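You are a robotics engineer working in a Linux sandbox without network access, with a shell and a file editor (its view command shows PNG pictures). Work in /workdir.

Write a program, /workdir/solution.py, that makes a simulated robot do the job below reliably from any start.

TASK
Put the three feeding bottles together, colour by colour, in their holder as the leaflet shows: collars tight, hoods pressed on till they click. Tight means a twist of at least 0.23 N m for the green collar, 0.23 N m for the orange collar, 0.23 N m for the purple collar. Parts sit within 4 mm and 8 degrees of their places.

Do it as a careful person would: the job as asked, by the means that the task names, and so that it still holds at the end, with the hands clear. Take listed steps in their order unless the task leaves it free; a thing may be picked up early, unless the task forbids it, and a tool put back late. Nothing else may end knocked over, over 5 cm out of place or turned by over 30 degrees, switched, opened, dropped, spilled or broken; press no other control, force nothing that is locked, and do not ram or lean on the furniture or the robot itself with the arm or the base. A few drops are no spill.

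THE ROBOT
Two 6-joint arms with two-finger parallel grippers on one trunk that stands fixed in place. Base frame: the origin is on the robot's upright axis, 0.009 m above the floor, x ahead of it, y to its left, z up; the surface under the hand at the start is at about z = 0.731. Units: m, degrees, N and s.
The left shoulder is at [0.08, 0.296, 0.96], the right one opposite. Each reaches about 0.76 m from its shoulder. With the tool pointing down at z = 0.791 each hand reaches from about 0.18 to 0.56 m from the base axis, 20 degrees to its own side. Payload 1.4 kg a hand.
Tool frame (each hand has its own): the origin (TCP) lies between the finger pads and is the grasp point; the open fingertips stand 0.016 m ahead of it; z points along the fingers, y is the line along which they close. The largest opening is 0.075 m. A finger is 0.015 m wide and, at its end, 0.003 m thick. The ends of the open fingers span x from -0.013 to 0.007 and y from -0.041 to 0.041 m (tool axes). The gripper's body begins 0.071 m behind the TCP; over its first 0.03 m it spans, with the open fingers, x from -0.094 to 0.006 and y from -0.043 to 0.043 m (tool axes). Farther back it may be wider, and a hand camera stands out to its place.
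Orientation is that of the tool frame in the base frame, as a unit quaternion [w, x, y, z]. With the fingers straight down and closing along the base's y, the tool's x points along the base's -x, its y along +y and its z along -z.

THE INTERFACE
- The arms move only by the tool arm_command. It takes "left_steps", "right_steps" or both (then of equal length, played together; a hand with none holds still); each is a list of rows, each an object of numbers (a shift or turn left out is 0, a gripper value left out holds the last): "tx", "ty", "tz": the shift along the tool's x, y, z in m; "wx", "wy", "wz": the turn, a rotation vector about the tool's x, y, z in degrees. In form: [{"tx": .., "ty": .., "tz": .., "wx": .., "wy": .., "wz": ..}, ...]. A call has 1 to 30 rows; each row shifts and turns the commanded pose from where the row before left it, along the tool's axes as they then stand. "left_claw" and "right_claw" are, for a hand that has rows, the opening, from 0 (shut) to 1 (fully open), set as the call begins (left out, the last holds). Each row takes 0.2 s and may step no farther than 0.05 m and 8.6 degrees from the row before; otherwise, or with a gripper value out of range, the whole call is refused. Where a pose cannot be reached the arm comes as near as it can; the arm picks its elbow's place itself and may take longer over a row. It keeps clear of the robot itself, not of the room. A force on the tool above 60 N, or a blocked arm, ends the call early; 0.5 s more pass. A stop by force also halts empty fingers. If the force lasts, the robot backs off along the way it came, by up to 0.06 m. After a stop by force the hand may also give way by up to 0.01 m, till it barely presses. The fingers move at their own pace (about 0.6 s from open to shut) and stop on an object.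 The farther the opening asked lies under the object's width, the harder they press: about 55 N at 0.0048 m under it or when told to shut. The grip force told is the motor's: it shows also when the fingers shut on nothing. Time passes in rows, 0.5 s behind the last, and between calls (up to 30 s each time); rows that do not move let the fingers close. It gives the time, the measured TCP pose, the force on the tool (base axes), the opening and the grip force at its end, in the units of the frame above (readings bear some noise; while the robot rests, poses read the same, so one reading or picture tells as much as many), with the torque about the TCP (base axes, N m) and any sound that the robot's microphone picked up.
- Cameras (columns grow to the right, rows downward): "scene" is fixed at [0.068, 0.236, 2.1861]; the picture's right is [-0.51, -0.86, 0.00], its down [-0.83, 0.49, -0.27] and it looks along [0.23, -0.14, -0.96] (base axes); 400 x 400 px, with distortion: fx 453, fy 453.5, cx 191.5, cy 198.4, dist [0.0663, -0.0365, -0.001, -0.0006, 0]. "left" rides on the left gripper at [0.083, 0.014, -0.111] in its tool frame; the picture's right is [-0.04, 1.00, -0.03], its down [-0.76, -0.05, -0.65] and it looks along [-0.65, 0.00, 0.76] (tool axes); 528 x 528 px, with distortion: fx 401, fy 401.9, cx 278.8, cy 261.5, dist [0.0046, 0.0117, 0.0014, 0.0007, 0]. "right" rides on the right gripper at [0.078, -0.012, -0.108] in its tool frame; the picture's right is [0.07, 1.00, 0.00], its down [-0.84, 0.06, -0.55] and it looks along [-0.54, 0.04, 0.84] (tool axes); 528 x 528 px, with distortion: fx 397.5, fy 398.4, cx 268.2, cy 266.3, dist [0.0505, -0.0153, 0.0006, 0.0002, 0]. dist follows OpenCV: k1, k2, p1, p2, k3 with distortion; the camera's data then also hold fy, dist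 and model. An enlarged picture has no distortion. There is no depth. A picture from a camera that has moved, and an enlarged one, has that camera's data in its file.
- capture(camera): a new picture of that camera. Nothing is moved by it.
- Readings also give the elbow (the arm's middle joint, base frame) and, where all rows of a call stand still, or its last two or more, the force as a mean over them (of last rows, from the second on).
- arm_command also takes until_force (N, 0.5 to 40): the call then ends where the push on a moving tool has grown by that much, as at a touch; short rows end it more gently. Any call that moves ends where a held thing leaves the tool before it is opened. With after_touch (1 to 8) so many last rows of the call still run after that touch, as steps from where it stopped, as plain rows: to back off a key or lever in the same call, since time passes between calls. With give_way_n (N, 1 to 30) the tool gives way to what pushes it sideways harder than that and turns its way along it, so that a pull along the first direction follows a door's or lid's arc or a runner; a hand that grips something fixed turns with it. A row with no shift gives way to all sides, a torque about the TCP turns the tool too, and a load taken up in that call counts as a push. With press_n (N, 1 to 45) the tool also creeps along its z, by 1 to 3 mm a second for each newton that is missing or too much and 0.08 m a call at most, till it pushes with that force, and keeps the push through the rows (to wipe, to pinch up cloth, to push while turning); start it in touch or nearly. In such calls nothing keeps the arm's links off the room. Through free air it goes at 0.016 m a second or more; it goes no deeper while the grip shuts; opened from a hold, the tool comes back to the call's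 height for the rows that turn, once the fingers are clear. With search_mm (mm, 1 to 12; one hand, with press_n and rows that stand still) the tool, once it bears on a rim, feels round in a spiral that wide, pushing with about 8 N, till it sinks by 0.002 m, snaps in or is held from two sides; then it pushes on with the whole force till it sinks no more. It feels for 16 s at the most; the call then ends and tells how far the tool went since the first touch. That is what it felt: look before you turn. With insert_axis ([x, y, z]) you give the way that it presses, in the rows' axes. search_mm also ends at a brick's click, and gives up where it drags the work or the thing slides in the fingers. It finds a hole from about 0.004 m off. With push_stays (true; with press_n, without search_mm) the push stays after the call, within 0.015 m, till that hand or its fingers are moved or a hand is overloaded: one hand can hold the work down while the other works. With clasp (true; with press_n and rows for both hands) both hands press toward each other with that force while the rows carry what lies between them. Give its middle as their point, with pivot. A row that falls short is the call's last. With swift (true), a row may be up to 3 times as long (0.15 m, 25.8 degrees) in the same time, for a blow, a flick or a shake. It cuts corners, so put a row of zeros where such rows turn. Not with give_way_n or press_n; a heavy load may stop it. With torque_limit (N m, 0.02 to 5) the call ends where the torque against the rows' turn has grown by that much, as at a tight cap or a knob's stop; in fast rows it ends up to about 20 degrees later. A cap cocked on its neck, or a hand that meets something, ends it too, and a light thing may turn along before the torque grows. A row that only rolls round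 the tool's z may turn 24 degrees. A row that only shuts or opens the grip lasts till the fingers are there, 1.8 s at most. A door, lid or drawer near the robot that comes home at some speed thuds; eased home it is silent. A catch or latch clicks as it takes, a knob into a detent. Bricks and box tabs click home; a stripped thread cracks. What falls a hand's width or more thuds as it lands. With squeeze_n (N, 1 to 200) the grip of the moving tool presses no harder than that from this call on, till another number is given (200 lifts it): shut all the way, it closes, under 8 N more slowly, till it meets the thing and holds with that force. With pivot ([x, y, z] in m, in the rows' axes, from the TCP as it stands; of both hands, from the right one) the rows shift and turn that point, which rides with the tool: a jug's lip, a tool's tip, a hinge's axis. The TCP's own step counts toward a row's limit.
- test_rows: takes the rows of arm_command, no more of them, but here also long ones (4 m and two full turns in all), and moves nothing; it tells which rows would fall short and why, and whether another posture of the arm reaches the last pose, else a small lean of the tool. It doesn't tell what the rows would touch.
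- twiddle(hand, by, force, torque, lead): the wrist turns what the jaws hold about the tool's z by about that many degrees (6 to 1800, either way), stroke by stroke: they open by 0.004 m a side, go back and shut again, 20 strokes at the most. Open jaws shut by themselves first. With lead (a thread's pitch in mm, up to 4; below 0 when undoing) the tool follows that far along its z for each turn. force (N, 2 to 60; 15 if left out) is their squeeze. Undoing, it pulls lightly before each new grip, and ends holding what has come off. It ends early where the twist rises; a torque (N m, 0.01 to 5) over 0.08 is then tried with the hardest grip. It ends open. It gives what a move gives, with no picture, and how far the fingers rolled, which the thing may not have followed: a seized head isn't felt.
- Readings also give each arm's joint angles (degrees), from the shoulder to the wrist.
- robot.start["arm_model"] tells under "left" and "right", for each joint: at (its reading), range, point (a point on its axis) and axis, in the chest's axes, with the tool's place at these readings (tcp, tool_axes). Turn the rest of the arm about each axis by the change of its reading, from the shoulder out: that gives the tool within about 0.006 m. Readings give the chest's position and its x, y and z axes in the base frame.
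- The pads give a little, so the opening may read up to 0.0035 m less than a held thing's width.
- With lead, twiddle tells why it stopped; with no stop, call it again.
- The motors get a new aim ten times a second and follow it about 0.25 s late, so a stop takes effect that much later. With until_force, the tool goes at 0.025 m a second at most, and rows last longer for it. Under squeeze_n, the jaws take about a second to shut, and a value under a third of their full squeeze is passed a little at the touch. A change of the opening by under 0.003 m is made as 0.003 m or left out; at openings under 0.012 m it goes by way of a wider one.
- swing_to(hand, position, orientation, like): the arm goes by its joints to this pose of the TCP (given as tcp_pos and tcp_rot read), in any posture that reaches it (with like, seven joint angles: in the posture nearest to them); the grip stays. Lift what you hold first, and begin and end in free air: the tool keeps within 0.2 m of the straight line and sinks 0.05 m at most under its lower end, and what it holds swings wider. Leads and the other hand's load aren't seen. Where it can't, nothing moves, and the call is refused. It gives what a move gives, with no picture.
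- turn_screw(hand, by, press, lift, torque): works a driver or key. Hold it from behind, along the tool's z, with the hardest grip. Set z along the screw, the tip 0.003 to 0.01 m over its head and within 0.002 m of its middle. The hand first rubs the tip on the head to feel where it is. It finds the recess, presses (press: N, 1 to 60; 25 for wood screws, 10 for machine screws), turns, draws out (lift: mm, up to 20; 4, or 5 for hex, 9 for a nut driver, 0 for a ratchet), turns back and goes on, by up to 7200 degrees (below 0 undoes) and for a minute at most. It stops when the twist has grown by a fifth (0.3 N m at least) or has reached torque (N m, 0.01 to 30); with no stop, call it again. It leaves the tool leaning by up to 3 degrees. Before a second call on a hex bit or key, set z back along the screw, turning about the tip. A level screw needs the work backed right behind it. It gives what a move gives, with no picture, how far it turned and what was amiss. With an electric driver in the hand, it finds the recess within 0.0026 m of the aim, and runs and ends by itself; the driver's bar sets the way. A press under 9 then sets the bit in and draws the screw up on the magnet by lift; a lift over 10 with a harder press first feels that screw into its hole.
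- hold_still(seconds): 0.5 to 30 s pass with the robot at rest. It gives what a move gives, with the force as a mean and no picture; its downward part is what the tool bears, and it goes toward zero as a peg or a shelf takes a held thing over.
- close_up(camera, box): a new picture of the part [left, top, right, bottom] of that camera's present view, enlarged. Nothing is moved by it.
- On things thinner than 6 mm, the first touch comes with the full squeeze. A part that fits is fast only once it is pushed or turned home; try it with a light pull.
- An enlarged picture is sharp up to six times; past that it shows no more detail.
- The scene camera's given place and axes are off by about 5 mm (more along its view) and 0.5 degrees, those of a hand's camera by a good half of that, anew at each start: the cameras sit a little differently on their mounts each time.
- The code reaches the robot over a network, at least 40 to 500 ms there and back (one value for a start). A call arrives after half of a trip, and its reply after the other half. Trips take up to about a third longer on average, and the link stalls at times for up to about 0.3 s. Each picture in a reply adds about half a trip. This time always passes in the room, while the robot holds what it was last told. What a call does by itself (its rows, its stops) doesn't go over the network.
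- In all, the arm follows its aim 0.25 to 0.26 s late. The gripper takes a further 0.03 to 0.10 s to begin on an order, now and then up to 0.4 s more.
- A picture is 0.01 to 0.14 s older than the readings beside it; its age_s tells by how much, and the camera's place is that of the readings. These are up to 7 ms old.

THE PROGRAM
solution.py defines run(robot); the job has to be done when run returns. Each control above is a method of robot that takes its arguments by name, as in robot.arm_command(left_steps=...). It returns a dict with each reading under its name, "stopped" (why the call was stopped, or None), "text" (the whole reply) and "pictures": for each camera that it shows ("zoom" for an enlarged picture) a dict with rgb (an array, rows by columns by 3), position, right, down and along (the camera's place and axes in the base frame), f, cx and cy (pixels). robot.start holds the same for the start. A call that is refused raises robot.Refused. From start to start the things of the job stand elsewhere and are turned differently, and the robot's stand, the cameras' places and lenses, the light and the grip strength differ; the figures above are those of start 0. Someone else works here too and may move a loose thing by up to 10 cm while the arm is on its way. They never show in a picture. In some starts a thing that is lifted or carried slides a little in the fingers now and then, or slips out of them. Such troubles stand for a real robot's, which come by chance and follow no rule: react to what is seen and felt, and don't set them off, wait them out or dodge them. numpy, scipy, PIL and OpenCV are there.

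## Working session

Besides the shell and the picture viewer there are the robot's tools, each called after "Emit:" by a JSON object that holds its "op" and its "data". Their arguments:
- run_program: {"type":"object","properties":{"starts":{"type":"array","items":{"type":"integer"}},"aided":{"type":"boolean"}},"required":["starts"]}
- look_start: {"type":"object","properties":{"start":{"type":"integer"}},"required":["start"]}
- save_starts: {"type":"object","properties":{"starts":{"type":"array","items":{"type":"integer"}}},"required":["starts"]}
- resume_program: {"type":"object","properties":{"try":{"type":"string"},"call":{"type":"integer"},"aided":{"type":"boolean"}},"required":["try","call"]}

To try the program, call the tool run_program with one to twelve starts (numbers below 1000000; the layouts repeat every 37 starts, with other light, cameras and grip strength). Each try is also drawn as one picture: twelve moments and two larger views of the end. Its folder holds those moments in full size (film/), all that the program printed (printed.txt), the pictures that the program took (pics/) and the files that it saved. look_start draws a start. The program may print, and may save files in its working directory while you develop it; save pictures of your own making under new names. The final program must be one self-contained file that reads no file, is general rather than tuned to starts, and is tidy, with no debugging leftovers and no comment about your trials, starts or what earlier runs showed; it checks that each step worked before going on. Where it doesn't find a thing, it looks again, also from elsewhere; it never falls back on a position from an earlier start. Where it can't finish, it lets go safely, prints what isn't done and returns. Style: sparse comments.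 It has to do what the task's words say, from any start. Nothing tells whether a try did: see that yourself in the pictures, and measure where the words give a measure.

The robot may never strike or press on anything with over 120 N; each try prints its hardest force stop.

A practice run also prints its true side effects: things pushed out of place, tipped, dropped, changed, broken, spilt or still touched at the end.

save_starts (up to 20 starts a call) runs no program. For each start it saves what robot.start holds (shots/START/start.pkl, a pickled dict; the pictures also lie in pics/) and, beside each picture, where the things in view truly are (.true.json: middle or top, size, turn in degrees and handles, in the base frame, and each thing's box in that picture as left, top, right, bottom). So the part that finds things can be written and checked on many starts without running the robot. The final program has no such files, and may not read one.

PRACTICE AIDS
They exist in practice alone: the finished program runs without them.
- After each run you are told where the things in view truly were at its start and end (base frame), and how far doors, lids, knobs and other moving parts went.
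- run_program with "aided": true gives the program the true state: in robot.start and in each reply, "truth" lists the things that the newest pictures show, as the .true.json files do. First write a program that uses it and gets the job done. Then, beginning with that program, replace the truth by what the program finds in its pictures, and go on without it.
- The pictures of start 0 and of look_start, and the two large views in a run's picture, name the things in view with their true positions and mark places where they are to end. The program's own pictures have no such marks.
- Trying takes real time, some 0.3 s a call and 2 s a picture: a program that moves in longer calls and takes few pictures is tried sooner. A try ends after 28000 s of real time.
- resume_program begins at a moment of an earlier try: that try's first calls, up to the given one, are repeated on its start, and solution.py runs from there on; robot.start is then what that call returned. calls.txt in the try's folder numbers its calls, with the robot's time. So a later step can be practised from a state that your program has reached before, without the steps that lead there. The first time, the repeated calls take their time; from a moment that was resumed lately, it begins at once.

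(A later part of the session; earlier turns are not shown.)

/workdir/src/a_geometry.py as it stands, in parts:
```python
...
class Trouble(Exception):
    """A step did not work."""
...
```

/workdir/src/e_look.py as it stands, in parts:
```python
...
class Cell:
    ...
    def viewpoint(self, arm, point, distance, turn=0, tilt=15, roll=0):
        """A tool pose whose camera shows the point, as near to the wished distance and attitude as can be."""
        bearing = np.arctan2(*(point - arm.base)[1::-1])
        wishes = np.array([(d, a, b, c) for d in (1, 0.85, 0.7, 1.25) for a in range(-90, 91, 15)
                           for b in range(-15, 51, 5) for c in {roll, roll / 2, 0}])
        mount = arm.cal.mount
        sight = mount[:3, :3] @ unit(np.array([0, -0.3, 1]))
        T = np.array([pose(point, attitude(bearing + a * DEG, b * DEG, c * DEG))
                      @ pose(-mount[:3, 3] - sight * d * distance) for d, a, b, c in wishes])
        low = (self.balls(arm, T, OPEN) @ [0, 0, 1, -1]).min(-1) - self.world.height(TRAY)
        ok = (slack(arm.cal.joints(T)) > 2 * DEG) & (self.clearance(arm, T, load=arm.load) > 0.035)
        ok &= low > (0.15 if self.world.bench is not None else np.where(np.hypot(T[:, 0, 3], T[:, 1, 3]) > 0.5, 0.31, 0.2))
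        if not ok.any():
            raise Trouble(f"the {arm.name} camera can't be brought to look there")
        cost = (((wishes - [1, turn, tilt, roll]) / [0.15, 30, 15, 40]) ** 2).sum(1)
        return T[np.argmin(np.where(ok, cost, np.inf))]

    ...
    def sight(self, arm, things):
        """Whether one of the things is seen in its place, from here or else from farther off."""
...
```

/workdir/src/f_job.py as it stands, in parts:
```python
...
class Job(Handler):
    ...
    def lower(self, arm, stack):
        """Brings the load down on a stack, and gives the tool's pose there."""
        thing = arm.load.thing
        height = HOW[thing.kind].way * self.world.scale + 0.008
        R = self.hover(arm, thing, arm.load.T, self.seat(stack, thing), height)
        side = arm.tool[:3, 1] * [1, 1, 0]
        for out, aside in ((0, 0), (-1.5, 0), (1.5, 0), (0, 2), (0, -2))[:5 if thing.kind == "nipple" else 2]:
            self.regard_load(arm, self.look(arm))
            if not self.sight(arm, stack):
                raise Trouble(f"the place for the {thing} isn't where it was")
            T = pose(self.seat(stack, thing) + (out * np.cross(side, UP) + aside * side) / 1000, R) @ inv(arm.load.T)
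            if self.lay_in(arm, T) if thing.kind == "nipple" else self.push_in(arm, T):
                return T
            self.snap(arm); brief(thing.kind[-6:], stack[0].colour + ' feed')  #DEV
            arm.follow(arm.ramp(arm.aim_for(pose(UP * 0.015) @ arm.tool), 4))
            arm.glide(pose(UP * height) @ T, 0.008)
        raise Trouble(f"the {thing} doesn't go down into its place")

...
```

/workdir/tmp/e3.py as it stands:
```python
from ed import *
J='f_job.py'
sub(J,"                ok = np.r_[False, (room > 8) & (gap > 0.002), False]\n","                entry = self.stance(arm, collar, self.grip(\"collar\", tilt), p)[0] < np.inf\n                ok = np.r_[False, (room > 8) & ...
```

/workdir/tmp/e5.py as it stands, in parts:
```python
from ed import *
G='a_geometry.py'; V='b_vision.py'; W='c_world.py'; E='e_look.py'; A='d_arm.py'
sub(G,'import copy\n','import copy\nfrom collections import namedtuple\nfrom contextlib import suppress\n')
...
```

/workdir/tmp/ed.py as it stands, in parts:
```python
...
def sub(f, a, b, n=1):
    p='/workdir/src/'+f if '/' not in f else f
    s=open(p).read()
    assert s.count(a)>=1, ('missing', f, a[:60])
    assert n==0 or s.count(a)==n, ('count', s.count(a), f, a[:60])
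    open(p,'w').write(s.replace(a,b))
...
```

```bash
cd /workdir; cat src/b_vision.py
```

```text
# ---------------------------------------------------------------- outlines in pictures

class Shape:
    """A solid of revolution at nominal size; its profile (radius, height in mm) runs up the outside."""

    def __init__(self, profile, painted=None, creases=()):
        self.p = p = np.array(profile, float) / 1000
        self.radius, self.height = p.max(0)
        self.middle = UP * self.height / 2
        self.solid = cv2.fillPoly(np.zeros((720, 200), np.uint8), [np.int32(np.round(p * 5000 + [0, 10]))], 1)
        self.d = d = unit(np.diff(p, axis=0))
        self.n = n = d[:, ::-1] * [1, -1]
        faces = np.arange(len(d))
        self.paint = np.isin(faces, faces if painted is None else painted)
        self.painted = np.outer((p[:-1, 1] + p[1:, 1])[self.paint] / 2, UP)
        self.crease = np.isin(faces, creases)
        self.convex = (n * np.roll(d, 1, 0)).sum(1) > 0.01
        counts = np.maximum(1, np.linalg.norm(np.diff(p, axis=0), axis=1) / 0.002).astype(int)
        self.along = np.concatenate([i + (np.arange(m) + 0.5) / m for i, m in enumerate(counts)])
        self.around = np.array([(i, a) for i in faces[1:]
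                                for a in np.linspace(0, 2 * np.pi, int(p[i, 0] * 3000), endpoint=False)])

    def depth(self, R):
        """How far the lowest point lies under the middle in the attitude R."""
        return (self.p[:, 0] * np.hypot(*R[:2, 2]) - (self.p[:, 1] - self.height / 2) * R[2, 2]).max()

    def inside(self, X):
        return self.solid[np.clip(X[..., 2] * 5000 + 10.5, 0, 719).astype(int),
                          np.clip(np.hypot(X[..., 0], X[..., 1]) * 5000 + 0.5, 0, 199).astype(int)] > 0

    def blocks(self, X, D):
        return self.inside(X + np.arange(0.001, 0.08, 0.001)[:, None, None] * D).any(0)

    @staticmethod
    def spun(rz, angle):
        return np.c_[rz[:, 0] * np.cos(angle), rz[:, 0] * np.sin(angle), rz[:, 1]]

    def points(self, at, angle):
        return self.spun(np.array([np.interp(at, np.arange(len(self.p)), v) for v in self.p.T]).T, angle)

    def outline(self, eye):
        """Visible edge points, their outward normals across the view, and which of them bound the colour."""
        rho, n = np.hypot(*eye[:2]), self.n
        k = n[:, 1] * (eye[2] - self.p[:-1, 1]) - n[:, 0] * self.p[:-1, 0]
        flank = np.repeat(self.along[(np.abs(k) < n[:, 0] * rho)[self.along.astype(int)]], 2)
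        f = flank.astype(int)
        fa = np.arccos(-k[f] / n[f, 0] / rho) * (-1) ** np.arange(len(f))
        i, a = self.around[:, 0].astype(int), self.around[:, 1]
        below, above = (n[j, 0] * rho * np.cos(a) + k[j] > 0 for j in (i - 1, i))
        rim = (below != above) & self.convex[i]
        border = (below & above) * (1 * self.paint[i - 1] - self.paint[i])
        keep = rim | (border != 0) | (below & above & self.crease[i])
        paint = np.r_[self.paint[f], (rim & self.paint[i - below] | (border != 0))[keep]]
        i, border = i[keep], np.r_[0 * f, border[keep]]
        at, a = np.r_[flank, i], np.r_[fa, a[keep]] + np.arctan2(eye[1], eye[0])
        X = self.points(at, a)
        N = self.spun(np.r_[n[f], unit(n[i - 1] + n[i])], a)
        D = unit(eye - X)
        M = unit(np.cross(D, np.r_[self.spun(self.d[f], a[:len(f)]), np.cross(UP, X[len(f):])]))
        M *= np.sign(np.where(border, M[:, 2] * border, (M * N).sum(1)))[:, None]
        shown = ~self.blocks(X + 0.0005 * N, D)
        paint &= (border != 0) | ~self.blocks(X + 0.0012 * M, -D)
        self.last = np.c_[at, a][shown]  #DEV
        return X[shown], M[shown], paint[shown]

    def skin(self, eye):
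        """Points spread over the visible coloured surface, and the area that each shows."""
        at = self.along[self.paint[self.along.astype(int)]]
        at, a = np.repeat(at, 12), np.arange(12 * len(at)) * 0.53
        X, N = self.points(at, a), self.spun(self.n[at.astype(int)], a)
        area = (unit(eye - X) * N).sum(1) * np.hypot(X[:, 0], X[:, 1])
        shown = (area > 0) & ~self.blocks(X + 0.0005 * N, unit(eye - X))
        return X[shown], area[shown]


SHAPES = {
    "ring": Shape([(28, 0), (32, 0), (32, 22), (30.5, 22), (25.5, 19), (25.5, 0), (28, 0)], creases=(2, 4)),
    "bottle": Shape([(0, 0), (23.2, 0), (25, 1.8), (25, 54), (25, 71.9), (25, 73.7), (19.1, 84.2), (19.1, 100),
                     (15.9, 100), (15.9, 85), (0, 85)], painted=(3,), creases=(8,)),
    "nipple": Shape([(0, 0), (13, 0), (13, 4), (18.5, 4), (18.5, 6), (12.8, 6), (12.8, 17), (12.2, 21), (10.5, 24.4),
                     (7.9, 26.8), (5, 27.8), (5.6, 35), (4.8, 39.8), (0, 41.4)]),
    "collar": Shape([(22, 0), (24.2, 0), (24.2, 14.4), (21.5, 14.4), (21.5, 20), (13.3, 20), (13.3, 15), (20, 15),
                     (20, 0), (22, 0)], creases=(4, 5, 8)),
    "hood": Shape([(0, 0), (24.05, 0), (24.05, 37.7), (23.7, 39.8), (22.8, 41.6), (20.5, 43.1), (10, 44.7), (0, 45.3)]),
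    CLOSED: Shape([(0, 0), (23.2, 0), (25, 1.8), (25, 54), (25, 71.9), (25, 73.7), (19.1, 84.2), (19.1, 88), (24.2, 88),
                   (24.2, 102.4), (21.5, 102.4), (21.5, 108), (13, 108), (13, 113), (12.2, 117), (10.5, 120.4),
                   (7.9, 122.8), (5, 123.8), (5.6, 131), (4.8, 135.8), (0, 137.4)], painted=(3, 7, 8, 9, 10, 11),
                  creases=(11,)),
}
KEYS = {"green": (-1, 0.95, 0.05), "orange": (0.9, -0.45, -0.45), "purple": (0.3, -1.25, 0.95),
        "cream": (0.9, 0.4, -1.3)}
FINGER = np.array([(0.007, 0, 0.016), (0.007, 0.003, 0.016), (-0.007, 0, 0.016), (-0.007, 0.003, 0.016),
                   (0.008, 0, -0.06), (0.008, 0.025, -0.055), (-0.095, 0, -0.05), (-0.095, 0.025, -0.055)])
FINGERTIP = np.array([0.007, 0.0012, 0.0145])


def keyed(rgb, colour):
    """How strongly pixels show a colour, whatever their brightness."""
    return np.log(rgb + 12) @ np.float32(KEYS[colour])


def colour_cast(rgb):
    """The tint of the whitest tenth of a picture."""
    px = np.float32(rgb[:400:3, ::3]).reshape(-1, 3)
    px = px[px.max(1) < 250]
    white = px[px.min(1) >= np.percentile(px.min(1), 90)].mean(0) / [0.95, 1, 0.99]
    return np.clip(white / white.mean(), 0.85, 1.15)


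def camera_pose(pic):
    return pose(pic["position"], rot(rotvec(np.array([pic["right"], pic["down"], pic["along"]]).T)))


class Match:
    """A shape fitted to a picture: pose T in the camera frame, edge points X and their planes of sight N."""

    def __init__(self, T, X=(), N=(), w=(), quality=0.0, shown=0.0):
        self.T, self.X, self.N, self.w, self.quality, self.shown = T, X, N, w, quality, shown


class Picture:
    """A hand camera's picture. Poses here are in its frame, with lengths divided by the set's scale."""

    def __init__(self, pic, mount, opening, cast):
        self.img = np.float32(pic["rgb"] / cast)
        self.size = np.array(self.img.shape[1::-1])
        self.f = np.array([pic["f"], pic.get("fy", pic["f"])])
        self.c = np.array([pic["cx"], pic["cy"]])
        self.dist = np.array(pic.get("dist", np.zeros(5)), float)
        self.slopes, self.warp = {}, np.eye(3)
        self.free = np.ones(self.img.shape[:2], np.uint8)
        body = [(x, y, z) for x in (0.004, -0.09) for y in (-0.06, 0.06) for z in (-0.058, -0.1)]
        for part in (body, FINGER + [0, opening / 2, 0], (FINGER + [0, opening / 2, 0]) * [1, -1, 1]):
            cv2.fillConvexPoly(self.free, cv2.convexHull(np.int32(self.project(apply(inv(mount), part)))), 0)
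        self.free = cv2.erode(self.free, np.ones((9, 9), np.uint8), borderValue=0)

    def squashed(self, direction, to):
        """The same picture, for fitting a thing that is squashed along a direction."""
        picture = copy.copy(self)
        picture.warp = np.eye(3) + (to - 1) * np.outer(direction, direction)
        return picture

    def project(self, x):
        x = x @ self.warp
        u, v = np.moveaxis(x[..., :2] / np.maximum(x[..., 2:], 1e-3), -1, 0)
        k1, k2, p1, p2, k3 = self.dist
        r = np.minimum(u * u + v * v, 1.3)
        g = 1 + r * (k1 + r * (k2 + r * k3)) + 2 * np.clip(p1 * v + p2 * u, -0.01, 0.01)
        return np.stack([u * g + p2 * r, v * g + p1 * r], -1) * self.f + self.c

    def rays(self, px):
        x = np.c_[(px - self.c) / self.f, np.ones(len(px))]
        for _ in range(4):
            x[:, :2] += (px - self.project(x)) / self.f / np.diag(self.warp)[:2]
        return unit(x)

    def at(self, image, px):
        u, v = np.clip(np.round(px), 0, self.size - 1).astype(int).T
        return image[v, u]

    def visible(self, shape, T, others=()):
        """The outline less what the fingers, the frame and other things hide, and the share that is left."""
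        X, M, paint = shape.outline(inv(T)[:3, 3])
        x, m = apply(T, X), M @ T[:3, :3].T
        ok = self.open_to(x, others)
        self.last = shape.last[ok]  #DEV
        return X[ok], x[ok], m[ok], paint[ok], ok.mean() if len(ok) else 0.0

    def open_to(self, x, others):
        ok = (x[:, 2] > 0.03) & (self.at(self.free, self.project(x)) > 0)
        d, far = unit(x), np.linalg.norm(x, axis=1)
        for shape, T in others:
            c, r = apply(T, shape.middle), np.hypot(shape.radius, shape.height / 2)
            near = ok & (np.linalg.norm(np.cross(d, c), axis=1) < r)
            if near.any():
                t = np.minimum(d[near] @ c + np.arange(-r, r, 0.002)[:, None], far[near] - 0.003)
                ok[near] = ~shape.inside(apply(inv(T), t[..., None] * d[near])).any(0)
        return ok

    def scores(self, shape, colour, T, reach, others=()):
        """How well the outline fits when shifted by up to reach steps of two pixels."""
        _, x, m, paint, shown = self.visible(shape, T, others)
        colour = colour if paint.sum() >= 12 else None
        if colour not in self.slopes:
            K = cv2.GaussianBlur(keyed(self.img, colour) if colour else np.log(self.img + 12), (0, 0), 2.5 if colour else 2)
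            g = np.stack(np.gradient(np.atleast_3d(K), axis=(1, 0)), -1)[::2, ::2]
            g = np.take_along_axis(g, (g * g).sum(3, keepdims=True).argmax(2)[..., None], 2)[:, :, 0]
            g = g * self.free[::2, ::2, None] * -6
            self.slopes[colour] = np.pad(g / (np.linalg.norm(g, axis=2, keepdims=True) + 0.1),
                                         ((80, 80), (80, 80), (0, 0)))
        x, m = (x[paint][::2], m[paint][::2]) if colour else (x[::2], m[::2])
        px = self.project(x)
        total = np.zeros((2 * reach + 1,) * 2, np.float32)
        for (u, v), n in zip(np.round(px / 2).astype(int) + 80, np.float32(unit(self.project(x + 1e-4 * m) - px))):
            across = self.slopes[colour][v - reach:v + reach + 1, u - reach:u + reach + 1] @ n
            total += (np.maximum(across, 0) if colour else 0.8 * np.abs(across)) ** 3
        return total / max(len(x), 20) * min(1, shown / 0.6)

    def shift(self, x, by):
        """The turn about the camera that shifts the point x in the picture."""
        return pose(R=rot(swing(unit(x), self.rays(self.project(x)[None] + by)[0])))

    def peaks(self, shape, colour, T, reach, others=(), count=1):
        S = self.scores(shape, colour, T, reach, others)
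        for _ in range(count):
            _, score, _, where = cv2.minMaxLoc(S)
            cv2.circle(S, where, 8, 0, -1)
            c = apply(T, shape.middle)
            yield score, pose(apply(self.shift(c, 2 * (np.array(where) - reach)), c) - c) @ T

    def edges(self, shape, colour, T, reach, others):
        """For each outline point, the best edge within reach pixels across it."""
        X, x, m, paint, shown = self.visible(shape, T, others)
        if len(X) < 12:
            return None
        px, tangent = self.project(x), unit(np.cross(m, x))
        t = unit(self.project(x + 1e-4 * tangent) - px)
        n = t[:, ::-1] * [-1, 1]
        k = np.arange(-reach - 4, reach + 4.1, 0.5)
        line = px[:, None] + k[:, None] * n[:, None]
        rgb = sum(cv2.remap(self.img, np.float32(line + j * t[:, None]), None, cv2.INTER_LINEAR,
                            borderMode=cv2.BORDER_REPLICATE) for j in (-1, 0, 1)) / 3
        slope = gaussian_filter1d(rgb, 1.5, axis=1, order=1)
        G = 2 * np.linalg.norm(slope, axis=2)
        W = G / (G + 5)
        clear = (G > 1.7) & (np.linalg.norm(slope / (rgb + 25), axis=2) > 0.015)
        if colour and paint.sum() >= 12:
            K = uniform_filter1d(keyed(rgb, colour), 3, axis=1)
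            inner, outer = np.roll(K, 4, 1), np.roll(K, -4, 1)
            own = max(np.median(K[paint].max(1)), 0.2)
            W[paint] *= (np.clip((inner - outer) / 0.2, 0, 1) * np.clip((inner / own - 0.3) / 0.25, 0, 1))[paint]
            clear = W > 0.15
        W *= (G >= np.roll(G, 1, 1)) & (G > np.roll(G, -1, 1)) & (np.abs(k) <= reach)
        i, j = np.arange(len(W)), np.argmax(W * np.exp(-0.5 * (k / reach) ** 2), 1).clip(1, len(k) - 2)
        a, b, c = G[i, j - 1], G[i, j], G[i, j + 1]
        found = k[j] + np.clip(0.25 * (c - a) / np.maximum(2 * b - a - c, 1e-3), -0.5, 0.5)
        N = unit(np.cross(self.rays(px + found[:, None] * n), tangent))
        return X, N, W[i, j], clear[i, j] & (W[i, j] > 0), paint, shown

    def misses(self, match, T):
        """Pixel misses of a match's edges at the pose T, and their slopes by shift and turn."""
        x = match.X @ T[:3, :3].T
        per = self.f[0] / np.linalg.norm(x + T[:3, 3], axis=1)
        return (match.N * (x + T[:3, 3])).sum(1) * per, np.c_[match.N, np.cross(x, match.N)] * per[:, None]

    def trace(self, shape, colour, T, others, lean, reaches):
        """Draws the pose onto the edges (of a colour, or any); lean is how far the given axis may be off."""
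        axis = T[:3, 2]
        for reach in reaches:
            found = self.edges(shape, colour, T, reach, others)
            if found is None:
                return Match(T)
            X, N, strength, clear, paint, shown = found
            match = Match(T, X, N, shown=shown)
            match.idx = self.last  #DEV
            for _ in range(4):
                r, J = self.misses(match, T)
                match.w = strength ** 2 / (1 + (r / (0.3 * reach)) ** 2) ** 2
                H, g = normal_equations(J, r, match.w)
                H += np.diag([1e4] * 3 + [lean ** -2] * 3)
                H[3:, 3:] += 1e8 * np.outer(T[:3, 2], T[:3, 2])
                g[3:] += swing(axis, T[:3, 2]) / lean ** 2
                step = -np.linalg.solve(H, g)
                match.T = T = pose(T[:3, 3] + step[:3], rot(step[3:]) @ T[:3, :3])
        good = clear & (np.abs(self.misses(match, T)[0]) < 1.2)
        match.quality = np.average(good, weights=1 + paint) ** (1 if colour and paint.sum() >= 12 else 2)
        match.good = good  #DEV
        return match

    def coloured(self, shape, colour, T, others):
        """The share of a shape's coloured surface that shows the colour."""
        skin, area = shape.skin(inv(T)[:3, 3])
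        ok = self.open_to(apply(T, skin), others)
        if ok.sum() < 8:
            return 1.0
        K = keyed(self.at(self.img, self.project(apply(T, skin[ok]))), colour)
        return np.average(K > 0.35 * max(np.percentile(K, 70), 0.2 if colour == "cream" else 0.4), weights=area[ok])

    def fit(self, shape, colour, T, others=(), lean=0.01, reaches=(6, 4, 2.5, 2)):
        """A match by the edges of the colour or, before a ground of like colour, by plain edges."""
        best = Match(T, quality=-1)
        for key in dict.fromkeys((colour, None)):
            match = self.trace(shape, key, T, others, lean, reaches)
            match.quality *= self.coloured(shape, colour, match.T, others) if colour else 1
            best = max(best, match, key=lambda m: m.quality)
            if best.quality > 0.75:
                break
        return best

    def find(self, shape, colour, T, reach, others=(), lean=0.01):
        """The best match within reach pixels of a pose."""
        guesses = [T] + [G for key in dict.fromkeys((colour, None))
                         for _, G in self.peaks(shape, key, T, min(int(reach / 2), 78), others, 2)]
        return max((self.fit(shape, colour, G, others, lean) for G in guesses),
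                   key=lambda m: m.quality * min(1, m.shown / 0.4))

    def fingertips(self, mount, opening):
        """The shift of the camera on its mount that the two fingertips show, and how surely."""
        dark = np.log(cv2.GaussianBlur(self.img, (0, 0), 0.7).max(2) + 15)
        rays, sure, half = [], [], opening / 2 + FINGERTIP[1]
        for side in (1, -1):
            corners = np.array([(0, 0, 0), (0, -1.2, 0), (0, 1.2, 0), (0, 4, -14), (-12, 3, -14), (-12, -1.2, 0)])
            px = self.project(apply(inv(mount), (FINGERTIP + [0, opening / 2, 0] + corners / 1000) * [1, side, 1]))
            hull = cv2.convexHull(np.int32((px - px[0] + [14.5, 9.5]) * 8))
            mask = cv2.resize(cv2.fillConvexPoly(np.ones((192, 232), np.float32), hull, 0), (29, 24),
                              interpolation=cv2.INTER_AREA)
            patch = cv2.getRectSubPix(dark, (89, 84), (px[0, 0], px[0, 1] + 2.5))
            S = cv2.matchTemplate(patch, cv2.GaussianBlur(mask, (0, 0), 1), cv2.TM_CCOEFF_NORMED)
            _, score, _, where = cv2.minMaxLoc(cv2.resize(S, None, fx=5, fy=5, interpolation=cv2.INTER_CUBIC))
            rays.append(mount[:3, :3] @ self.rays(px[:1] - 30 + (np.array(where) - 2) / 5)[0])
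            sure.append(score)
        far = np.linalg.lstsq(np.c_[rays[0], -rays[1]], [0, 2 * half, 0], rcond=None)[0]
        return FINGERTIP * [1, 0, 1] - mount[:3, 3] - far @ rays / 2, min(sure)


def normal_equations(J, r, w):
    """Of a weighted edge fit, allowing for a blur that swells or shrinks the whole outline a little."""
    mean, total = w @ J, w.sum() + 1 / 0.25 ** 2
    return J.T @ (J * w[:, None]) - np.outer(mean, mean) / total, J.T @ (w * r) - mean * (w @ r) / total
```

```bash
cd /workdir; cat L; cat T; cat build.sh; ./T toy12 120 140 | cut -c1-260
```

```text
#!/bin/bash
cut -c1-260 /workdir/runs/$1/log.txt | sed "s/  */ /g; s/'//g; s/name: //; s/centre: //; s/\[ /[/g; s/ \]/]/g"
#!/bin/bash
# ./T run from to
./L $1 | awk -v a=$2 -v b=$3 '{n=substr($1,2)+0} n>=a && n<=b' | grep -v "${4:-settle}" | cut -c1-${W:-190}
#!/bin/bash
# ./build.sh final | dev [experiment.py]
cd /workdir
if [ "$1" = final ]; then cat src/*.py | grep -v '#DEV' > solution.py
else cat src/*.py dev/hooks.py $2 > solution.py; fi
python3 -m py_compile solution.py
[123 193.8] view gh:0.92/0.1 oh:0.99/0.2 ph:1.00/0.1 pc:0.96/0.2 pr:0.00!0.0 [-0.01 -0. -0.01 -0.03 -0. 0.01]
[123 193.8] held purple bottle 0.9263 [0.259 -0.012 -0.272] [-0.015 0.164 0.005]
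[126 195.7] view gh:0.99/0.2 oh:1.00/0.2 pc:0.96/0.2 gr:0.97/0.2 or:0.98!0.6 ob:0.90/0.2 pr:0.00!0.0 [-0.02 0.02 -0.01 -0.03 0. -0.01]
[126 195.7] TROUBLE the place for the purple bottle isnt where it was
[126 195.7] CHECKPOINT trouble
[133 208.5] view cn:0.96/0.2 cn:0.93/0.2 cn:0.95/0.2 gr:0.97!0.6 gb:0.89/0.2 or:0.99!0.3 ob:0.90/0.2 [-0.02 0.01 -0.01 -0.04 0.02 0.]
[133 208.5] misfit green bottle 0.8981 0.8357 [-0.005 0.027 -0.428] [0.053 -0.066 0.]
[136 209.8] view cn:1.00/0.2 gr:0.97!0.6 gb:0.91/0.2 or:0.98!0.6 ob:0.88/0.2 pr:0.99/0.2 [-0. -0. -0.01 -0.03 0. -0.]
[136 209.8] misfit orange bottle 0.8984 0.8392 [-0.037 0.182 -0.316] [0.206 -0.267 0.]
[139 211.1] view oh:1.00/0.1 gr:0.98!0.4 gb:0.92/0.2 or:0.97!0.6 ob:0.91/0.2 pr:0.98/0.2 [-0.01 -0.01 0.01 0.03 -0.01 -0.01]
[139 211.1] misfit purple ring 0.9812 1.0 [0.018 0. 0.185] [-0.092 0.075 0.]
[140 211.1] held purple bottle 0.9393 [0.019 -0.036 0.078] [-0.017 -0.001 0.006]
[140 211.1] hover left purple bottle [0.333 0.012 0.743] 0.0 [-46.5 23.3 105.4 28.1 -3.3 2.3]
```

```bash
cd /workdir; W=260 ./T toy12 355 450 | cut -c1-260 | head -90
```

```text
[358 687.7] held green closed bottle 0.9848 [0.143 -0.004 0.089] [0.006 0.082 -0.002]
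[363 699.2] shut 0.0517 gap 0.000 F [0. 0. 0.] M [-0. -0. -0.] open 53.4 0
[364 700.5] wring 21.5 0.0 0.0
[365 701.8] wring 18.0 0.0 0.0
[366 703.1] wring 14.5 0.0 0.0
[367 704.4] wring 11.0 0.0 0.0
[368 705.7] wring 7.5 0.0 0.0
[369 707.0] wring 4.0 0.0 0.0
[370 708.3] wring 0.5 0.0 0.0
[371 709.6] wring -3.0 0.0 0.0
[372 710.9] wring -6.5 0.1961 0.1961
[373 712.2] wring -8.0 0.3908 0.3908
[380 724.5] hover left green closed bottle [0.405 0.127 0.752] 0.16 [-26.6 24.4 99.2 39.2 -8.3 -17.1]
[384 731.7] view or:0.99!0.3 ob:0.89/0.1 cn:0.00!0.0 oc:0.00!0.0 pr:0.98/0.2 pb:0.96!0.1 gr:0.97!0.1 [-0.01 0. -0. -0. 0.01 -0.01]
[384 731.7] held green closed bottle 0.9698 [0.174 -0.09 0.08] [0.013 0.076 -0.004]
[387 733.2] view gh:0.00!0.0 oh:0.99/0.2 or:0.99!0.3 ob:1.00!0.1 cn:0.00!0.0 oc:0.83/0.2 pr:0.96!0.4 pb:0.86/0.1 gr:0.00!0.0 [0.01 0.01 0.01 -0. -0.03 0.01]
[387 733.2] TROUBLE the place for the green closed bottle isnt where it was
[387 733.2] CHECKPOINT trouble
[391 738.5] visit the right camera cant be brought to look there
[391 738.5] visit the right camera cant be brought to look there
[391 738.5] visit the right camera cant be brought to look there
[391 738.5] visit the right camera cant be brought to look there
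[391 738.5] visit the right camera cant be brought to look there
[391 738.5] visit the right camera cant be brought to look there
[391 738.5] visit the right camera cant be brought to look there
[394 743.2] view or:0.98!0.6 ob:0.80/0.2 cn:1.00/0.2 oc:0.96/0.2 pr:1.00!0.2 pb:0.81/0.2 cn:0.99/0.1 pc:0.97/0.2 [0.02 0.02 0.01 0. 0. -0.01]
[394 743.2] hunt green ring 1 green [(0.98, array([0.406, 0.127, 0.751]))]
[394 743.2] visit the right camera cant be brought to look there
[394 743.2] visit the right camera cant be brought to look there
[394 743.2] visit the right camera cant be brought to look there
[394 743.2] visit the right camera cant be brought to look there
[394 743.2] hunt green ring 1 None [(0.98, array([0.406, 0.127, 0.751]))]
[394 743.2] visit the right camera cant be brought to look there
[394 743.2] visit the right camera cant be brought to look there
[394 743.2] visit the right camera cant be brought to look there
[394 743.2] visit the right camera cant be brought to look there
[397 744.5] view or:0.99!0.6 ob:0.80/0.2 cn:1.00/0.2 oc:0.94/0.2 cn:0.94/0.2 pc:0.91/0.2 [0.01 0.02 0.01 0.01 0.01 -0.01]
[397 744.5] hunt green ring 1 green [(0.98, array([0.406, 0.128, 0.751]))]
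[397 744.5] visit the right camera cant be brought to look there
[397 744.5] visit the right camera cant be brought to look there
[397 744.5] visit the right camera cant be brought to look there
[397 744.5] visit the right camera cant be brought to look there
[397 744.5] hunt green ring 1 None [(0.98, array([0.406, 0.128, 0.751]))]
[397 744.5] visit the right camera cant be brought to look there
[397 744.5] visit the right camera cant be brought to look there
[397 744.5] visit the right camera cant be brought to look there
[397 744.5] visit the right camera cant be brought to look there
[400 746.4] view or:0.99!0.6 ob:0.83/0.2 cn:1.00!0.1 oc:0.96/0.2 pr:0.99!0.3 pb:0.91/0.1 cn:0.00!0.0 pc:0.98/0.2 [0.01 0.02 0.01 -0.01 0.02 -0.01]
[400 746.4] hunt green ring 1 green [(0.99, array([0.406, 0.127, 0.751]))]
[400 746.4] visit the right camera cant be brought to look there
[400 746.4] visit the right camera cant be brought to look there
[400 746.4] visit the right camera cant be brought to look there
[400 746.4] visit the right camera cant be brought to look there
[400 746.4] hunt green ring 1 None [(0.99, array([0.406, 0.127, 0.751]))]
[400 746.4] visit the right camera cant be brought to look there
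[400 746.4] visit the right camera cant be brought to look there
[400 746.4] visit the right camera cant be brought to look there
[400 746.4] visit the right camera cant be brought to look there
[403 747.9] view or:1.00!0.1 ob:0.80/0.2 cn:1.00/0.2 oc:0.95/0.2 cn:0.99/0.1 pc:0.91/0.2 [0.02 0.01 -0.01 -0.03 0.01 -0.]
[403 747.9] hunt green ring 1 green [(0.99, array([0.406, 0.128, 0.751]))]
[403 747.9] visit the right camera cant be brought to look there
[403 747.9] visit the right camera cant be brought to look there
[403 747.9] visit the right camera cant be brought to look there
[403 747.9] visit the right camera cant be brought to look there
[403 747.9] hunt green ring 1 None [(0.99, array([0.406, 0.128, 0.751])), (0.99, array([0.406, 0.128, 0.751]))]
[403 747.9] visit the right camera cant be brought to look there
[403 747.9] visit the right camera cant be brought to look there
[403 747.9] visit the right camera cant be brought to look there
[403 747.9] visit the right camera cant be brought to look there
[403 747.9] visit the right camera cant be brought to look there
[403 747.9] visit the right camera cant be brought to look there
[403 747.9] visit the right camera cant be brought to look there
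[403 747.9] visit the right camera cant be brought to look there
[406 749.6] view cn:1.00/0.1 oc:0.96/0.2 [0.02 -0. -0. -0.01 0.01 0.]
[406 749.6] hunt green ring 1 green [(1.0, array([0.406, 0.127, 0.751]))]
[406 749.6] visit the right camera cant be brought to look there
[406 749.6] visit the right camera cant be brought to look there
[406 749.6] visit the right camera cant be brought to look there
[406 749.6] visit the right camera cant be brought to look there
[406 749.6] hunt green ring 1 None [(1.0, array([0.406, 0.127, 0.751]))]
[406 749.6] visit the right camera cant be brought to look there
[406 749.6] visit the right camera cant be brought to look there
[406 749.6] visit the right camera cant be brought to look there
[406 749.6] visit the right camera cant be brought to look there
[409 751.3] view or:0.99!0.6 ob:0.88/0.1 cn:1.00/0.1 oc:0.98/0.2 pr:0.98!0.4 pb:0.95/0.1 [0. 0.01 0.01 -0. 0. -0.]
[409 751.3] hunt green ring 1 green [(0.98, array([0.406, 0.128, 0.751]))]
[409 751.3] visit the right camera cant be brought to look there
[409 751.3] visit the right camera cant be brought to look there
[409 751.3] visit the right camera cant be brought to look there
[409 751.3] visit the right camera cant be brought to look there
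```

```bash
cd /workdir; cat dev/toy.py; cat dev/hooks.py
```

```text
"""toy.py layout [event ...]   events: slip:kind:how(up|lie|inv)[:n]  move:kind  move:holder:nloads  slide:kind"""
import os; os.environ['OMP_NUM_THREADS']=os.environ['OPENBLAS_NUM_THREADS']='1'
import sys,json,pickle,time,numpy as np,types
lay=int(sys.argv[1]); events=[e.split(':') for e in sys.argv[2:]]
d=f'/workdir/runs/toy{lay}'; os.makedirs(d,exist_ok=True); os.chdir(d)
S=types.ModuleType('sol'); sys.modules['sol']=S; exec(compile(open('/workdir/solution.py').read(),'/workdir/solution.py','exec'),S.__dict__)
S.checkpoint=lambda c,t: S.log('CHECKPOINT',t)
from sol import pose,rot,inv,apply,unit,UP,DEG,SHAPES,COLOURS,KINDS,chain,inverse,jacobian,rotvec,Rotation,flat,swing,turned,cv2,PAD
cv2.setNumThreads(0)
rng=np.random.default_rng(lay)
RGB={'green':(40,160,80),'orange':(230,120,30),'purple':(110,60,170),'cream':(225,205,150)}
class P:
    def __init__(s,kind,colour,T): s.kind,s.colour,s.T,s.shape,s.turn,s.on=kind,colour,T,SHAPES[kind],0,None
class Toy:
    class Refused(Exception): pass
    def __init__(t):
        t.start=st=pickle.load(open(f'/workdir/shots/{lay%37}/start.pkl','rb')); t.clock=0
        L={(x['name'],round(x['centre'][1],2)):x for f in('scene','left','right') for x in json.load(open(f'/workdir/shots/{lay%37}/pics/000_{f}.true.json'))['things']}.values()
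        h=[x for x in L if 'holder' in x['name']][0]; t.s=s=h['size'][0]/.232; t.z=h['foot_top_z'][0]+.004; a=np.radians(h['yaw']); t.P=[]
        for k,c in zip((-1,0,1),COLOURS): t.P.append(P('ring',c,pose(np.r_[np.array(h['centre'][:2])+k*.078*s*np.array([np.cos(a),np.sin(a)]),t.z+.0043*s])))
        for x in L:
            n=x['name'].split()
            if n[-1] in KINDS: t.P.append(P(n[-1],n[0].replace('silicone','cream'),pose(np.r_[x['centre'][:2],t.z])))
        for kind in KINDS:
            have=[p for p in t.P if p.kind==kind]
            for c in (['cream']*(3-len(have)) if kind=='nipple' else set(COLOURS)-{p.colour for p in have}):
                m=np.mean([p.T[:3,3] for p in have],0)
                q=min((q for q in m+rng.normal(size=(300,3))*[.03,.08,0] if all(flat(q,p.T[:3,3])>.07 for p in t.P)),key=lambda q:flat(q,m)); t.P.append(P(kind,c,pose(q)))
        t.trays=[np.mean([p.T[:3,3] for p in t.P if p.kind in ks],0) for ks in(KINDS[:2],KINDS[2:])]
        t.A={}
        for n in('left','right'):
            a=S.Arm(t,n); t.A[n]=types.SimpleNamespace(base=a.base,q=a.read,cmd=a.sent,mount=a.cal.given_mount,off=rng.normal(size=6)*[.7,.7,1,2,2,2]*DEG,open=.075,held=None,F=np.zeros(6),n=n)
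        t.picks={k:0 for k in KINDS+(S.CLOSED,)}
    def tool(t,a,q=None): return chain(a.base,(a.q if q is None else q)+a.off)[0]
    def floor(t,x): return t.z if min(flat(x,c) for c in t.trays)<.17 else t.z-.004*t.s
    def support(t,p):
        x=p.T[:3,3]; b=[b for b in t.P if b is not p and b.kind in(['ring'] if 'bottle' in p.kind else ['bottle',S.CLOSED]) and flat(b.T[:3,3],x)<.012]
        if b and p.T[2,2]>.9: return b[0].T[2,3]+(S.HOW[p.kind].seat-.0055*min(p.turn,500)/500*(p.kind=='collar'))*t.s,b[0]
        return t.floor(x)+(p.shape.depth(p.T[:3,:3])-p.T[2,2]*p.shape.height/2)*t.s,None
    def reply(t,text='',stopped=None):
        r={'text':text,'stopped':stopped,'pictures':{},'clock':round(t.clock,1)}
        for n,a in t.A.items():
            T=chain(a.base,a.q)[0]; x,y,z,w=Rotation.from_matrix(T[:3,:3]).as_quat()
            r.update({n+'_tcp_pos':T[:3,3],n+'_tcp_rot':[w,x,y,z],n+'_gripper_width':a.open,n+'_force':a.F[:3],n+'_moment':a.F[3:],n+'_finger_force':0})
        return r
    def test_rows(t,**k): return t.reply()
    def hold_still(t,**k): return t.reply()
    def swing_to(t,hand,**k): a=t.A[hand]; a.cmd=chain(a.base,a.q)[0]; return t.reply()
    def event(t,*key):
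        for e in events:
            if tuple(e[:2])==key and (len(e)<4 or t.picks[key[1]]>=int(e[3])): events.remove(e); return e
    def free(t,p,x,far):
        return next(q for q in (x+rng.uniform(-1,1,3)*[far,far,0]*(1+i/100) for i in range(999)) if all(flat(q,o.T[:3,3])>(.07 if p.kind!='bottle' else .09) for o in t.P if o is not p))
    def rest(t,p):
        c=apply(p.T,p.shape.middle*t.s); ax=p.T[:3,2]; tilt=np.arccos(np.clip(ax[2],-1,1))/DEG
        to=0 if tilt<{'bottle':26,S.CLOSED:20,'hood':42,'nipple':48,'collar':62}[p.kind] else 113 if p.kind=='nipple' else 90 if tilt<135 else 180
        R=rot(swing(ax,unit(ax*[1,1,0])*np.sin(to*DEG)+UP*np.cos(to*DEG)))@p.T[:3,:3]; z0=p.T[2,3]-t.support(p)[0]
        p.T=pose(c-R@p.shape.middle*t.s,R); p.T[2,3],b=t.support(p); p.on=b
        if b: S.log('TOY seated',p.kind,flat(p.T[:3,3],b.T[:3,3])*1000,z0*1000,p.turn); p.T[:2,3]=b.T[:2,3]
        else: S.log('TOY rest',p.kind,tilt,to,z0*1000)
    def arm_command(t,**k):
        n='left' if 'left_steps' in k else 'right'; a=t.A[n]; text=''; assert 0<len(k[n+'_steps'])<=30
        if n+'_claw' in k:
            want=k[n+'_claw']*.075; T=t.tool(a)
            o=t.A['left' if n=='right' else 'right']
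            if a.held and want>a.open:
                if o.held is not a.held: t.rest(a.held)
                else: o.H=inv(t.tool(o))@o.held.T
                a.held=None
            if not a.held:
                for p in t.P[::-1]:
                    x=apply(inv(p.T)@T,PAD)/t.s; w=2*max([r for r in np.arange(0,.03,.0002) for dz in(-.005,0,.005) if p.shape.inside(np.array([r,0,x[2]+dz]))],default=0)*t.s
                    if p.kind!='ring' and np.hypot(*x[:2])<.012 and want<w<a.open+.002: a.held,want=p,w; y=apply(inv(T),apply(p.T,UP*x[2]*t.s))[1]
                if a.held:
                    a.H=inv(T)@a.held.T; a.H[1,3]-=y; t.picks[a.held.kind]+=1; a.rows=0
                a.open=want
        qs=[inverse(a.base,a.cmd)]
        for row in k[n+'_steps']:
            v=np.array([row[c] for c in('tx','ty','tz','wx','wy','wz')]); lim=3 if k.get('swift') else 1
            if np.linalg.norm(v[:3])>.05*lim or np.linalg.norm(v[3:])>8.6*lim: raise t.Refused('long row')
            a.cmd=a.cmd@pose(v[:3],rot(v[3:]*DEG)); qs.append(inverse(a.base,a.cmd))
        for q in [(x+2*y+z)/4 for x,y,z in zip(qs[1:],qs[2:],qs[3:])]+qs[-1:]:
            a.q=q; t.clock+=.2; a.F=np.zeros(6); p=a.held
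            o=t.A['left' if n=='right' else 'right']
            if p and o.held is p:
                ax=p.T[:3,2]; X=t.tool(a)@a.H; d=-rotvec(X[:3,:3]@p.T[:3,:3].T)@ax/DEG; go=np.clip(d,0,530-p.turn); p.turn+=go; a.H=a.H@pose(R=rot(UP*go*DEG))
                a.F[3:]=ax*.13*(d-go); o.F=-a.F
                if d>go: a.q=inverse(a.base,turned(t.tool(a),ax*(d-go)*DEG,X[:3,3]))-a.off
            elif p:
                old=p.T; z,b=t.support(p); f=0; at=(t.tool(a)@a.H)[:3,3]
                if at[2]<z:
                    for _ in range(8):
                        T=t.tool(a); X=T@a.H; J=jacobian(a.base,a.q+a.off); J[:3]+=np.cross(J[3:].T,X[:3,3]-T[:3,3]).T
                        e=np.r_[(b.T[:2,3] if b else old[:2,3])-X[:2,3],z-X[2,3],swing(X[:3,2],UP)[:2]]; J=J[:5]
                        if not b: e,J=e[2:3],J[2:3]
                        f=np.linalg.solve(J/S.STIFFNESS@J.T,e+J@(a.q-q)); a.q=q+J.T@f/S.STIFFNESS
                    a.F[2]=f[2] if b else f[0]
                p.T=t.tool(a)@a.H
                if b and p.kind=='collar' and a.F[2]>6:
                    p.turn=min(500,p.turn-rotvec(p.T[:3,:3]@old[:3,:3].T)[2]/DEG); a.F[5]=.008*a.F[2] if p.turn>497 else .03
                if b and p.kind=='hood' and a.F[2]>12 and not p.turn: text='heard: snap'; p.turn=1e-9
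                a.rows+=p.T[2,3]>z+.01
                if a.rows>25:
                    if t.event('slide',p.kind): a.H=turned(a.H,np.array([0,.15,0]),PAD)@pose([.002,0,-.004])
                    e=t.event('slip',p.kind)
                    if e:
                        R=rot(UP*rng.uniform(0,7))@rot([0,{'up':0,'lie':95,'inv':180}[e[2]]*DEG,0]); p.T=pose(t.free(p,p.T[:3,3],.04)-R@p.shape.middle,R); t.rest(p); a.held=None; a.open=0
                        return t.reply('the held thing left the tool','the held thing left the tool')
            T=t.tool(a); B=S.hand_balls(a.open); X=apply(T,B[:,:3])
            for o in t.P:
                if o is p or np.linalg.norm(o.T[:3,3]-T[:3,3])>.3: continue
                x=apply(inv(o.T),X)/t.s
                if o.shape.inside(x).any(): S.log('TOY HIT',n,o.colour,o.kind); t.hits=getattr(t,'hits',0)+1
                if o.kind!='ring' and not o.on and np.linalg.norm(apply(o.T,UP*o.shape.height)-T[:3,3])<.09 and t.event('move',o.kind): o.T=pose(t.free(o,o.T[:3,3],.07)); t.rest(o)
            for e in events:
                if e[:2]==['move','holder'] and sum(t.picks.values())>int(e[2]):
                    events.remove(e); M=pose([-.06,.01,0])@turned(np.eye(4),UP*.15,t.P[1].T[:3,3])
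                    for o in t.P:
                        if o.kind=='ring' or o.on and o is not p: o.T=M@o.T
        t.clock+=.7
        return t.reply(text)
    def capture(t,camera):
        a=t.A[camera]; pic=dict(t.start['pictures'][camera]); C=chain(a.base,a.q)[0]@a.mount
        pic.update(position=C[:3,3],right=C[:3,0],down=C[:3,1],along=C[:3,2]); Pc=S.Picture(pic,a.mount,a.open,1); V=inv(t.tool(a)@a.mount)
        img=np.full((1056,1056,3),(180,190,188),np.uint8); Q=[]
        for p in t.P:
            if np.abs(Pc.project(apply(V,p.T[:3,3]))-264).max()>600: continue
            pr=p.shape.p; m=np.maximum(1,np.linalg.norm(np.diff(pr,axis=0),axis=1)//.006).astype(int); at=np.r_[np.concatenate([i+np.arange(k)/k for i,k in enumerate(m)]),len(m)]
            an=np.linspace(0,2*np.pi,33); G=p.shape.points(np.repeat(at,33),np.tile(an,len(at))).reshape(len(at),33,3)*t.s; G=apply(p.T,G)
            if a.held is p and p.kind=='nipple': G=apply(t.tool(a),apply(inv(t.tool(a)),G)*[1,.8,1])
            G=apply(V,G); q=np.stack([G[:-1,:-1],G[:-1,1:],G[1:,1:],G[1:,:-1]],2).reshape(-1,4,3); N=unit(np.cross(q[:,2]-q[:,0],q[:,3]-q[:,1])); c=q.mean(1)
            col=np.where(np.repeat(p.shape.paint[at[:-1].astype(int)],32)[:,None],RGB[p.colour],(150,150,155))*(.75+.25*(N@V[:3,2]))[:,None]
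            for i in np.flatnonzero(((N*c).sum(1)<0)&(q[:,:,2].min(1)>.02)): Q.append((-np.linalg.norm(c[i]),q[i],col[i]))
        for sd in(1,-1): Q.append((-.13,apply(inv(a.mount),(S.FINGER+[0,a.open/2,0])*[1,sd,1]),np.array([30,30,30])))
        Q.sort(key=lambda x:x[0]); px=np.int32((Pc.project(np.vstack([q for _,q,_ in Q]))*2+.5)*16); i=0
        for _,q,col in Q: cv2.fillConvexPoly(img,cv2.convexHull(px[i:i+len(q)]),col.tolist(),8,4); i+=len(q)
        pic['rgb']=np.uint8(np.clip(cv2.GaussianBlur(cv2.resize(img,(528,528),interpolation=cv2.INTER_AREA),(0,0),.7)+rng.normal(size=(528,528,1)),0,255))
        if os.environ.get('PICS'): cv2.imwrite(f'{S._R.n:04d}.png',pic['rgb'][...,::-1])
        return {'text':'','stopped':None,'pictures':{camera:pic}}
if not hasattr(S,'log'): S.log=lambda *a: None
_log=S.log
def log(*a):
    if a and a[0]=='closed':
        b=[p for p in t.P if p.kind=='bottle' and p.colour==a[1]][0]; top=[p for p in t.P if p.on is b]; assert len(top)==2
        b.kind,b.shape,b.turn=S.CLOSED,SHAPES[S.CLOSED],max(p.turn for p in top)-float(os.environ.get('LOOSE',0)); t.P=[p for p in t.P if p not in top]
    _log(*a)
S.log=log
t=Toy(); t0=time.time(); S.run(t)
ok=all(p.on and (p.kind=='nipple' or p.on.colour==p.colour) and p.kind in(S.CLOSED,'hood') and (p.kind!=S.CLOSED or p.turn>529) and (p.kind!='hood' or p.turn>0) for p in t.P[3:])
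print('toy',sys.argv[1:],'OK' if ok else 'FAILED','hits',getattr(t,'hits',0),'clock',round(t.clock),'real',round(time.time()-t0),'unused',events)

import pickle, time, io, os, traceback
np.set_printoptions(precision=3, suppress=True, linewidth=220)
_LOG = open('log.txt', 'w'); _R = None
def log(*a):
    print(f'[{_R.n} {_R.clock}]', *[round(float(x), 4) if isinstance(x, (float, np.floating)) else (np.round(x, 1) if isinstance(x, np.ndarray) and np.abs(x).max() > 5 else np.round(x, 2) if isinstance(x, np.ndarray) and (len(x) != 3 or np.abs(x).max() > 1) else x) for x in a], file=_LOG, flush=True)
class Rec:
    def __init__(s, robot):
        s.r, s.n, s.clock, s.calls, s.start, s.Refused = robot, 0, 0, [], robot.start, robot.Refused
        s.truth = robot.start.get('truth'); s.n0 = 0
    def __getattr__(s, name):
        def call(**k):
            s.n += 1
            try: r = getattr(s.r, name)(**k)
            except s.Refused as e:
                log('REFUSED', name, e); s.calls.append((name, k, e.args)); raise
            s.clock = r.get('clock', s.clock); s.truth = r.get('truth') or s.truth
            s.calls.append((name, k, {**r, 'pictures': {c: {**p, 'rgb': None} for c, p in r['pictures'].items()}}))
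            extra = [l for l in r['text'].split('\n') if l and not l.startswith(('left_', 'right_', 'chest', 'clock', 'taken', 'stops so far')) and 'joints allow' not in l and 'of its own' not in l]
            if (extra or r['stopped']) and (name != 'test_rows' or 'short' in r['text']): log('>>', name, r['stopped'], extra)
            return r
        return call
def show(view):
    view.n = _R.n
    log('view', ' '.join(f'{t.colour[0]}{t.kind[0]}:{m.quality:.2f}' + (f'/{m.miss:.1f}' if t in view.matches else f'!{m.shown:.1f}') for t, m in view.fits.items()), view.play.x / DEG)
def st(arm, tag, T=None):
    t = arm.tool
    log(tag, *(('err', (t[:3, 3] - T[:3, 3]) * 1000, np.round(rotvec(t[:3, :3] @ T[:3, :3].T) / DEG, 1)) if T is not None else ()), 'gap %.3f' % np.linalg.norm((arm.tcp(arm.aim) - arm.tcp(arm.read))[:3, 3]), 'F', arm.force, 'M', arm.moment, 'open', round(arm.opening * 1000, 1), arm.reply[arm.name + '_finger_force'])
def brief(*names):
    out = []
    for x in _R.truth or []:
        if any(n in x['name'] for n in names): out.append(f"{x['name'].split()[-1]} {x['centre'][:2]} z{x['foot_top_z'][0]} yaw{x['yaw']} tilt{x['tilt']} ")
    if out: log('   T', *out)
_KEPT = []
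def keep(cell, arm, thing, T):
    _KEPT.append((_R.n, thing.kind, thing.colour, T, arm.cal.mount, cell.world.scale, np.median(arm.cal.casts[:12], 0), arm.tool)); brief(thing.kind if thing.kind == 'nipple' else thing.colour + (' feed' if thing.kind == 'bottle' else ' ' + thing.kind))
def truths():
    out = []
    for x in _R.truth or []:
        n = x['name'].split(); c = np.array(x['centre'])
        if n[-1] == 'holder':
            a = np.radians(x['yaw']); out += [('ring', col, c + k * .078 * x['size'][0] / .232 * np.array([np.cos(a), np.sin(a), 0]), x) for k, col in zip((-1, 0, 1), COLOURS)]
        else: out.append((n[-1], n[0].replace('silicone', 'cream'), c, x))
    return out
def report(cell):
    w = cell.world; log('scale*232', w.scale * 232, [x['size'][0] for k, c, p, x in truths() if k == 'ring'][:1], 'tray z', w.height(TRAY), 'views', len(w.views), [len(v.matches) for v in w.views])
    for a in cell.arms:
        x = a.cal.error.x; log(a.name, 'off', x[:6] / DEG, 'base', x[6:9] * 1000, x[9:12] / DEG, 'sag', x[12:14] / DEG, 'mount', x[14:17] * 1000, x[17:] / DEG, 'tips', len(a.cal.tips), a.cal.error.prior[14:17] * 1000, np.std(a.cal.tips, 0) * 1000)
    for t in w.things:
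        ms = [v.matches[t] for v in w.views if t in v.matches]
        log(t, t.middle, len(ms), np.median([m.quality for m in ms] or [0]), np.median([m.miss for m in ms] or [0]))
class _P(pickle.Pickler):
    def persistent_id(s, o):
        if o is _R: return 'robot'
        if isinstance(o, type) and globals().get(o.__name__) is o and o.__module__ == __name__: return 'class ' + o.__name__
        if isinstance(o, Shape): return 'shape ' + [k for k, v in SHAPES.items() if v is o][0]
class _U(pickle.Unpickler):
    def persistent_load(s, i):
        return _R if i == 'robot' else globals()[i[6:]] if i[0] == 'c' else SHAPES[i[6:]]
def checkpoint(cell, tag):
    for v in cell.world.views[:-1]: v.picture.img = v.picture.free = None; v.picture.slopes = {}
    _P(open(f'ck_{_R.n}_{tag}.pkl', 'wb')).dump((cell, _R.n)); log('CHECKPOINT', tag)
def restore(path):
    cell, _R.n = _U(open(path, 'rb')).load(); _R.n0 = _R.n
    if 'Job' in globals(): cell.__class__ = Job
    for a in cell.arms:
        a.cal.__dict__.setdefault('casts', [])
        if not hasattr(a, 'sent'): a.note(_R.start); a.anchor(); a.droop = np.array([0, .1, .1, .1, 0, 0]) * DEG
    return cell
_run = run
def run(robot):
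    global _R
    _R = Rec(robot); t0 = time.process_time()
    try: (experiment if 'experiment' in globals() else _run)(_R)
    except Exception: log(traceback.format_exc()); print('CRASH')
    finally:
        log('cpu', time.process_time() - t0)
        pickle.dump(_KEPT, open('kept.pkl', 'wb'))
        pickle.dump((robot.start, _R.n0, _R.calls), open('calls.pkl', 'wb'))
```

```bash
cd /workdir/tmp; cat > e1.py <<'E'
from ed import *
sub('f_job.py','''            if not self.sight(arm, stack):
                raise Trouble(f"the place for the {thing} isn't where it was")''','''            if not self.sight(arm, stack if stack[1:] else sum(self.stacks, []) + stack):
                raise Trouble(f"the place for the {thing} isn't where it was")''')
sub('e_look.py','for d in (1, 0.85, 0.7, 1.25) for a','for d in (1, 0.85, 0.7, 1.25, 1.6) for a')
E
cat ed.py; python3 e1.py; cd ..; ./build.sh dev; (timeout 570 python3 dev/toy.py 12 2>&1 | tail -5) & (timeout 570 python3 dev/toy.py 19 2>&1 | tail -5); wait
```

```text
import sys
def sub(f, a, b, n=1):
    p='/workdir/src/'+f if '/' not in f else f
    s=open(p).read()
    assert s.count(a)>=1, ('missing', f, a[:60])
    assert n==0 or s.count(a)==n, ('count', s.count(a), f, a[:60])
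    open(p,'w').write(s.replace(a,b))
def between(f, a, b, new):
    p='/workdir/src/'+f if '/' not in f else f
    s=open(p).read()
    assert s.count(a)==1, ('start', s.count(a), a)
    i=s.index(a); j=s.index(b,i+1) if b else len(s)
    open(p,'w').write(s[:i]+new+s[j:])
green: done
orange: done
purple: done
toy ['12'] OK hits 0 clock 1279 real 65 unused []
green: done
orange: done
purple: done
toy ['19'] OK hits 0 clock 1507 real 88 unused []
```

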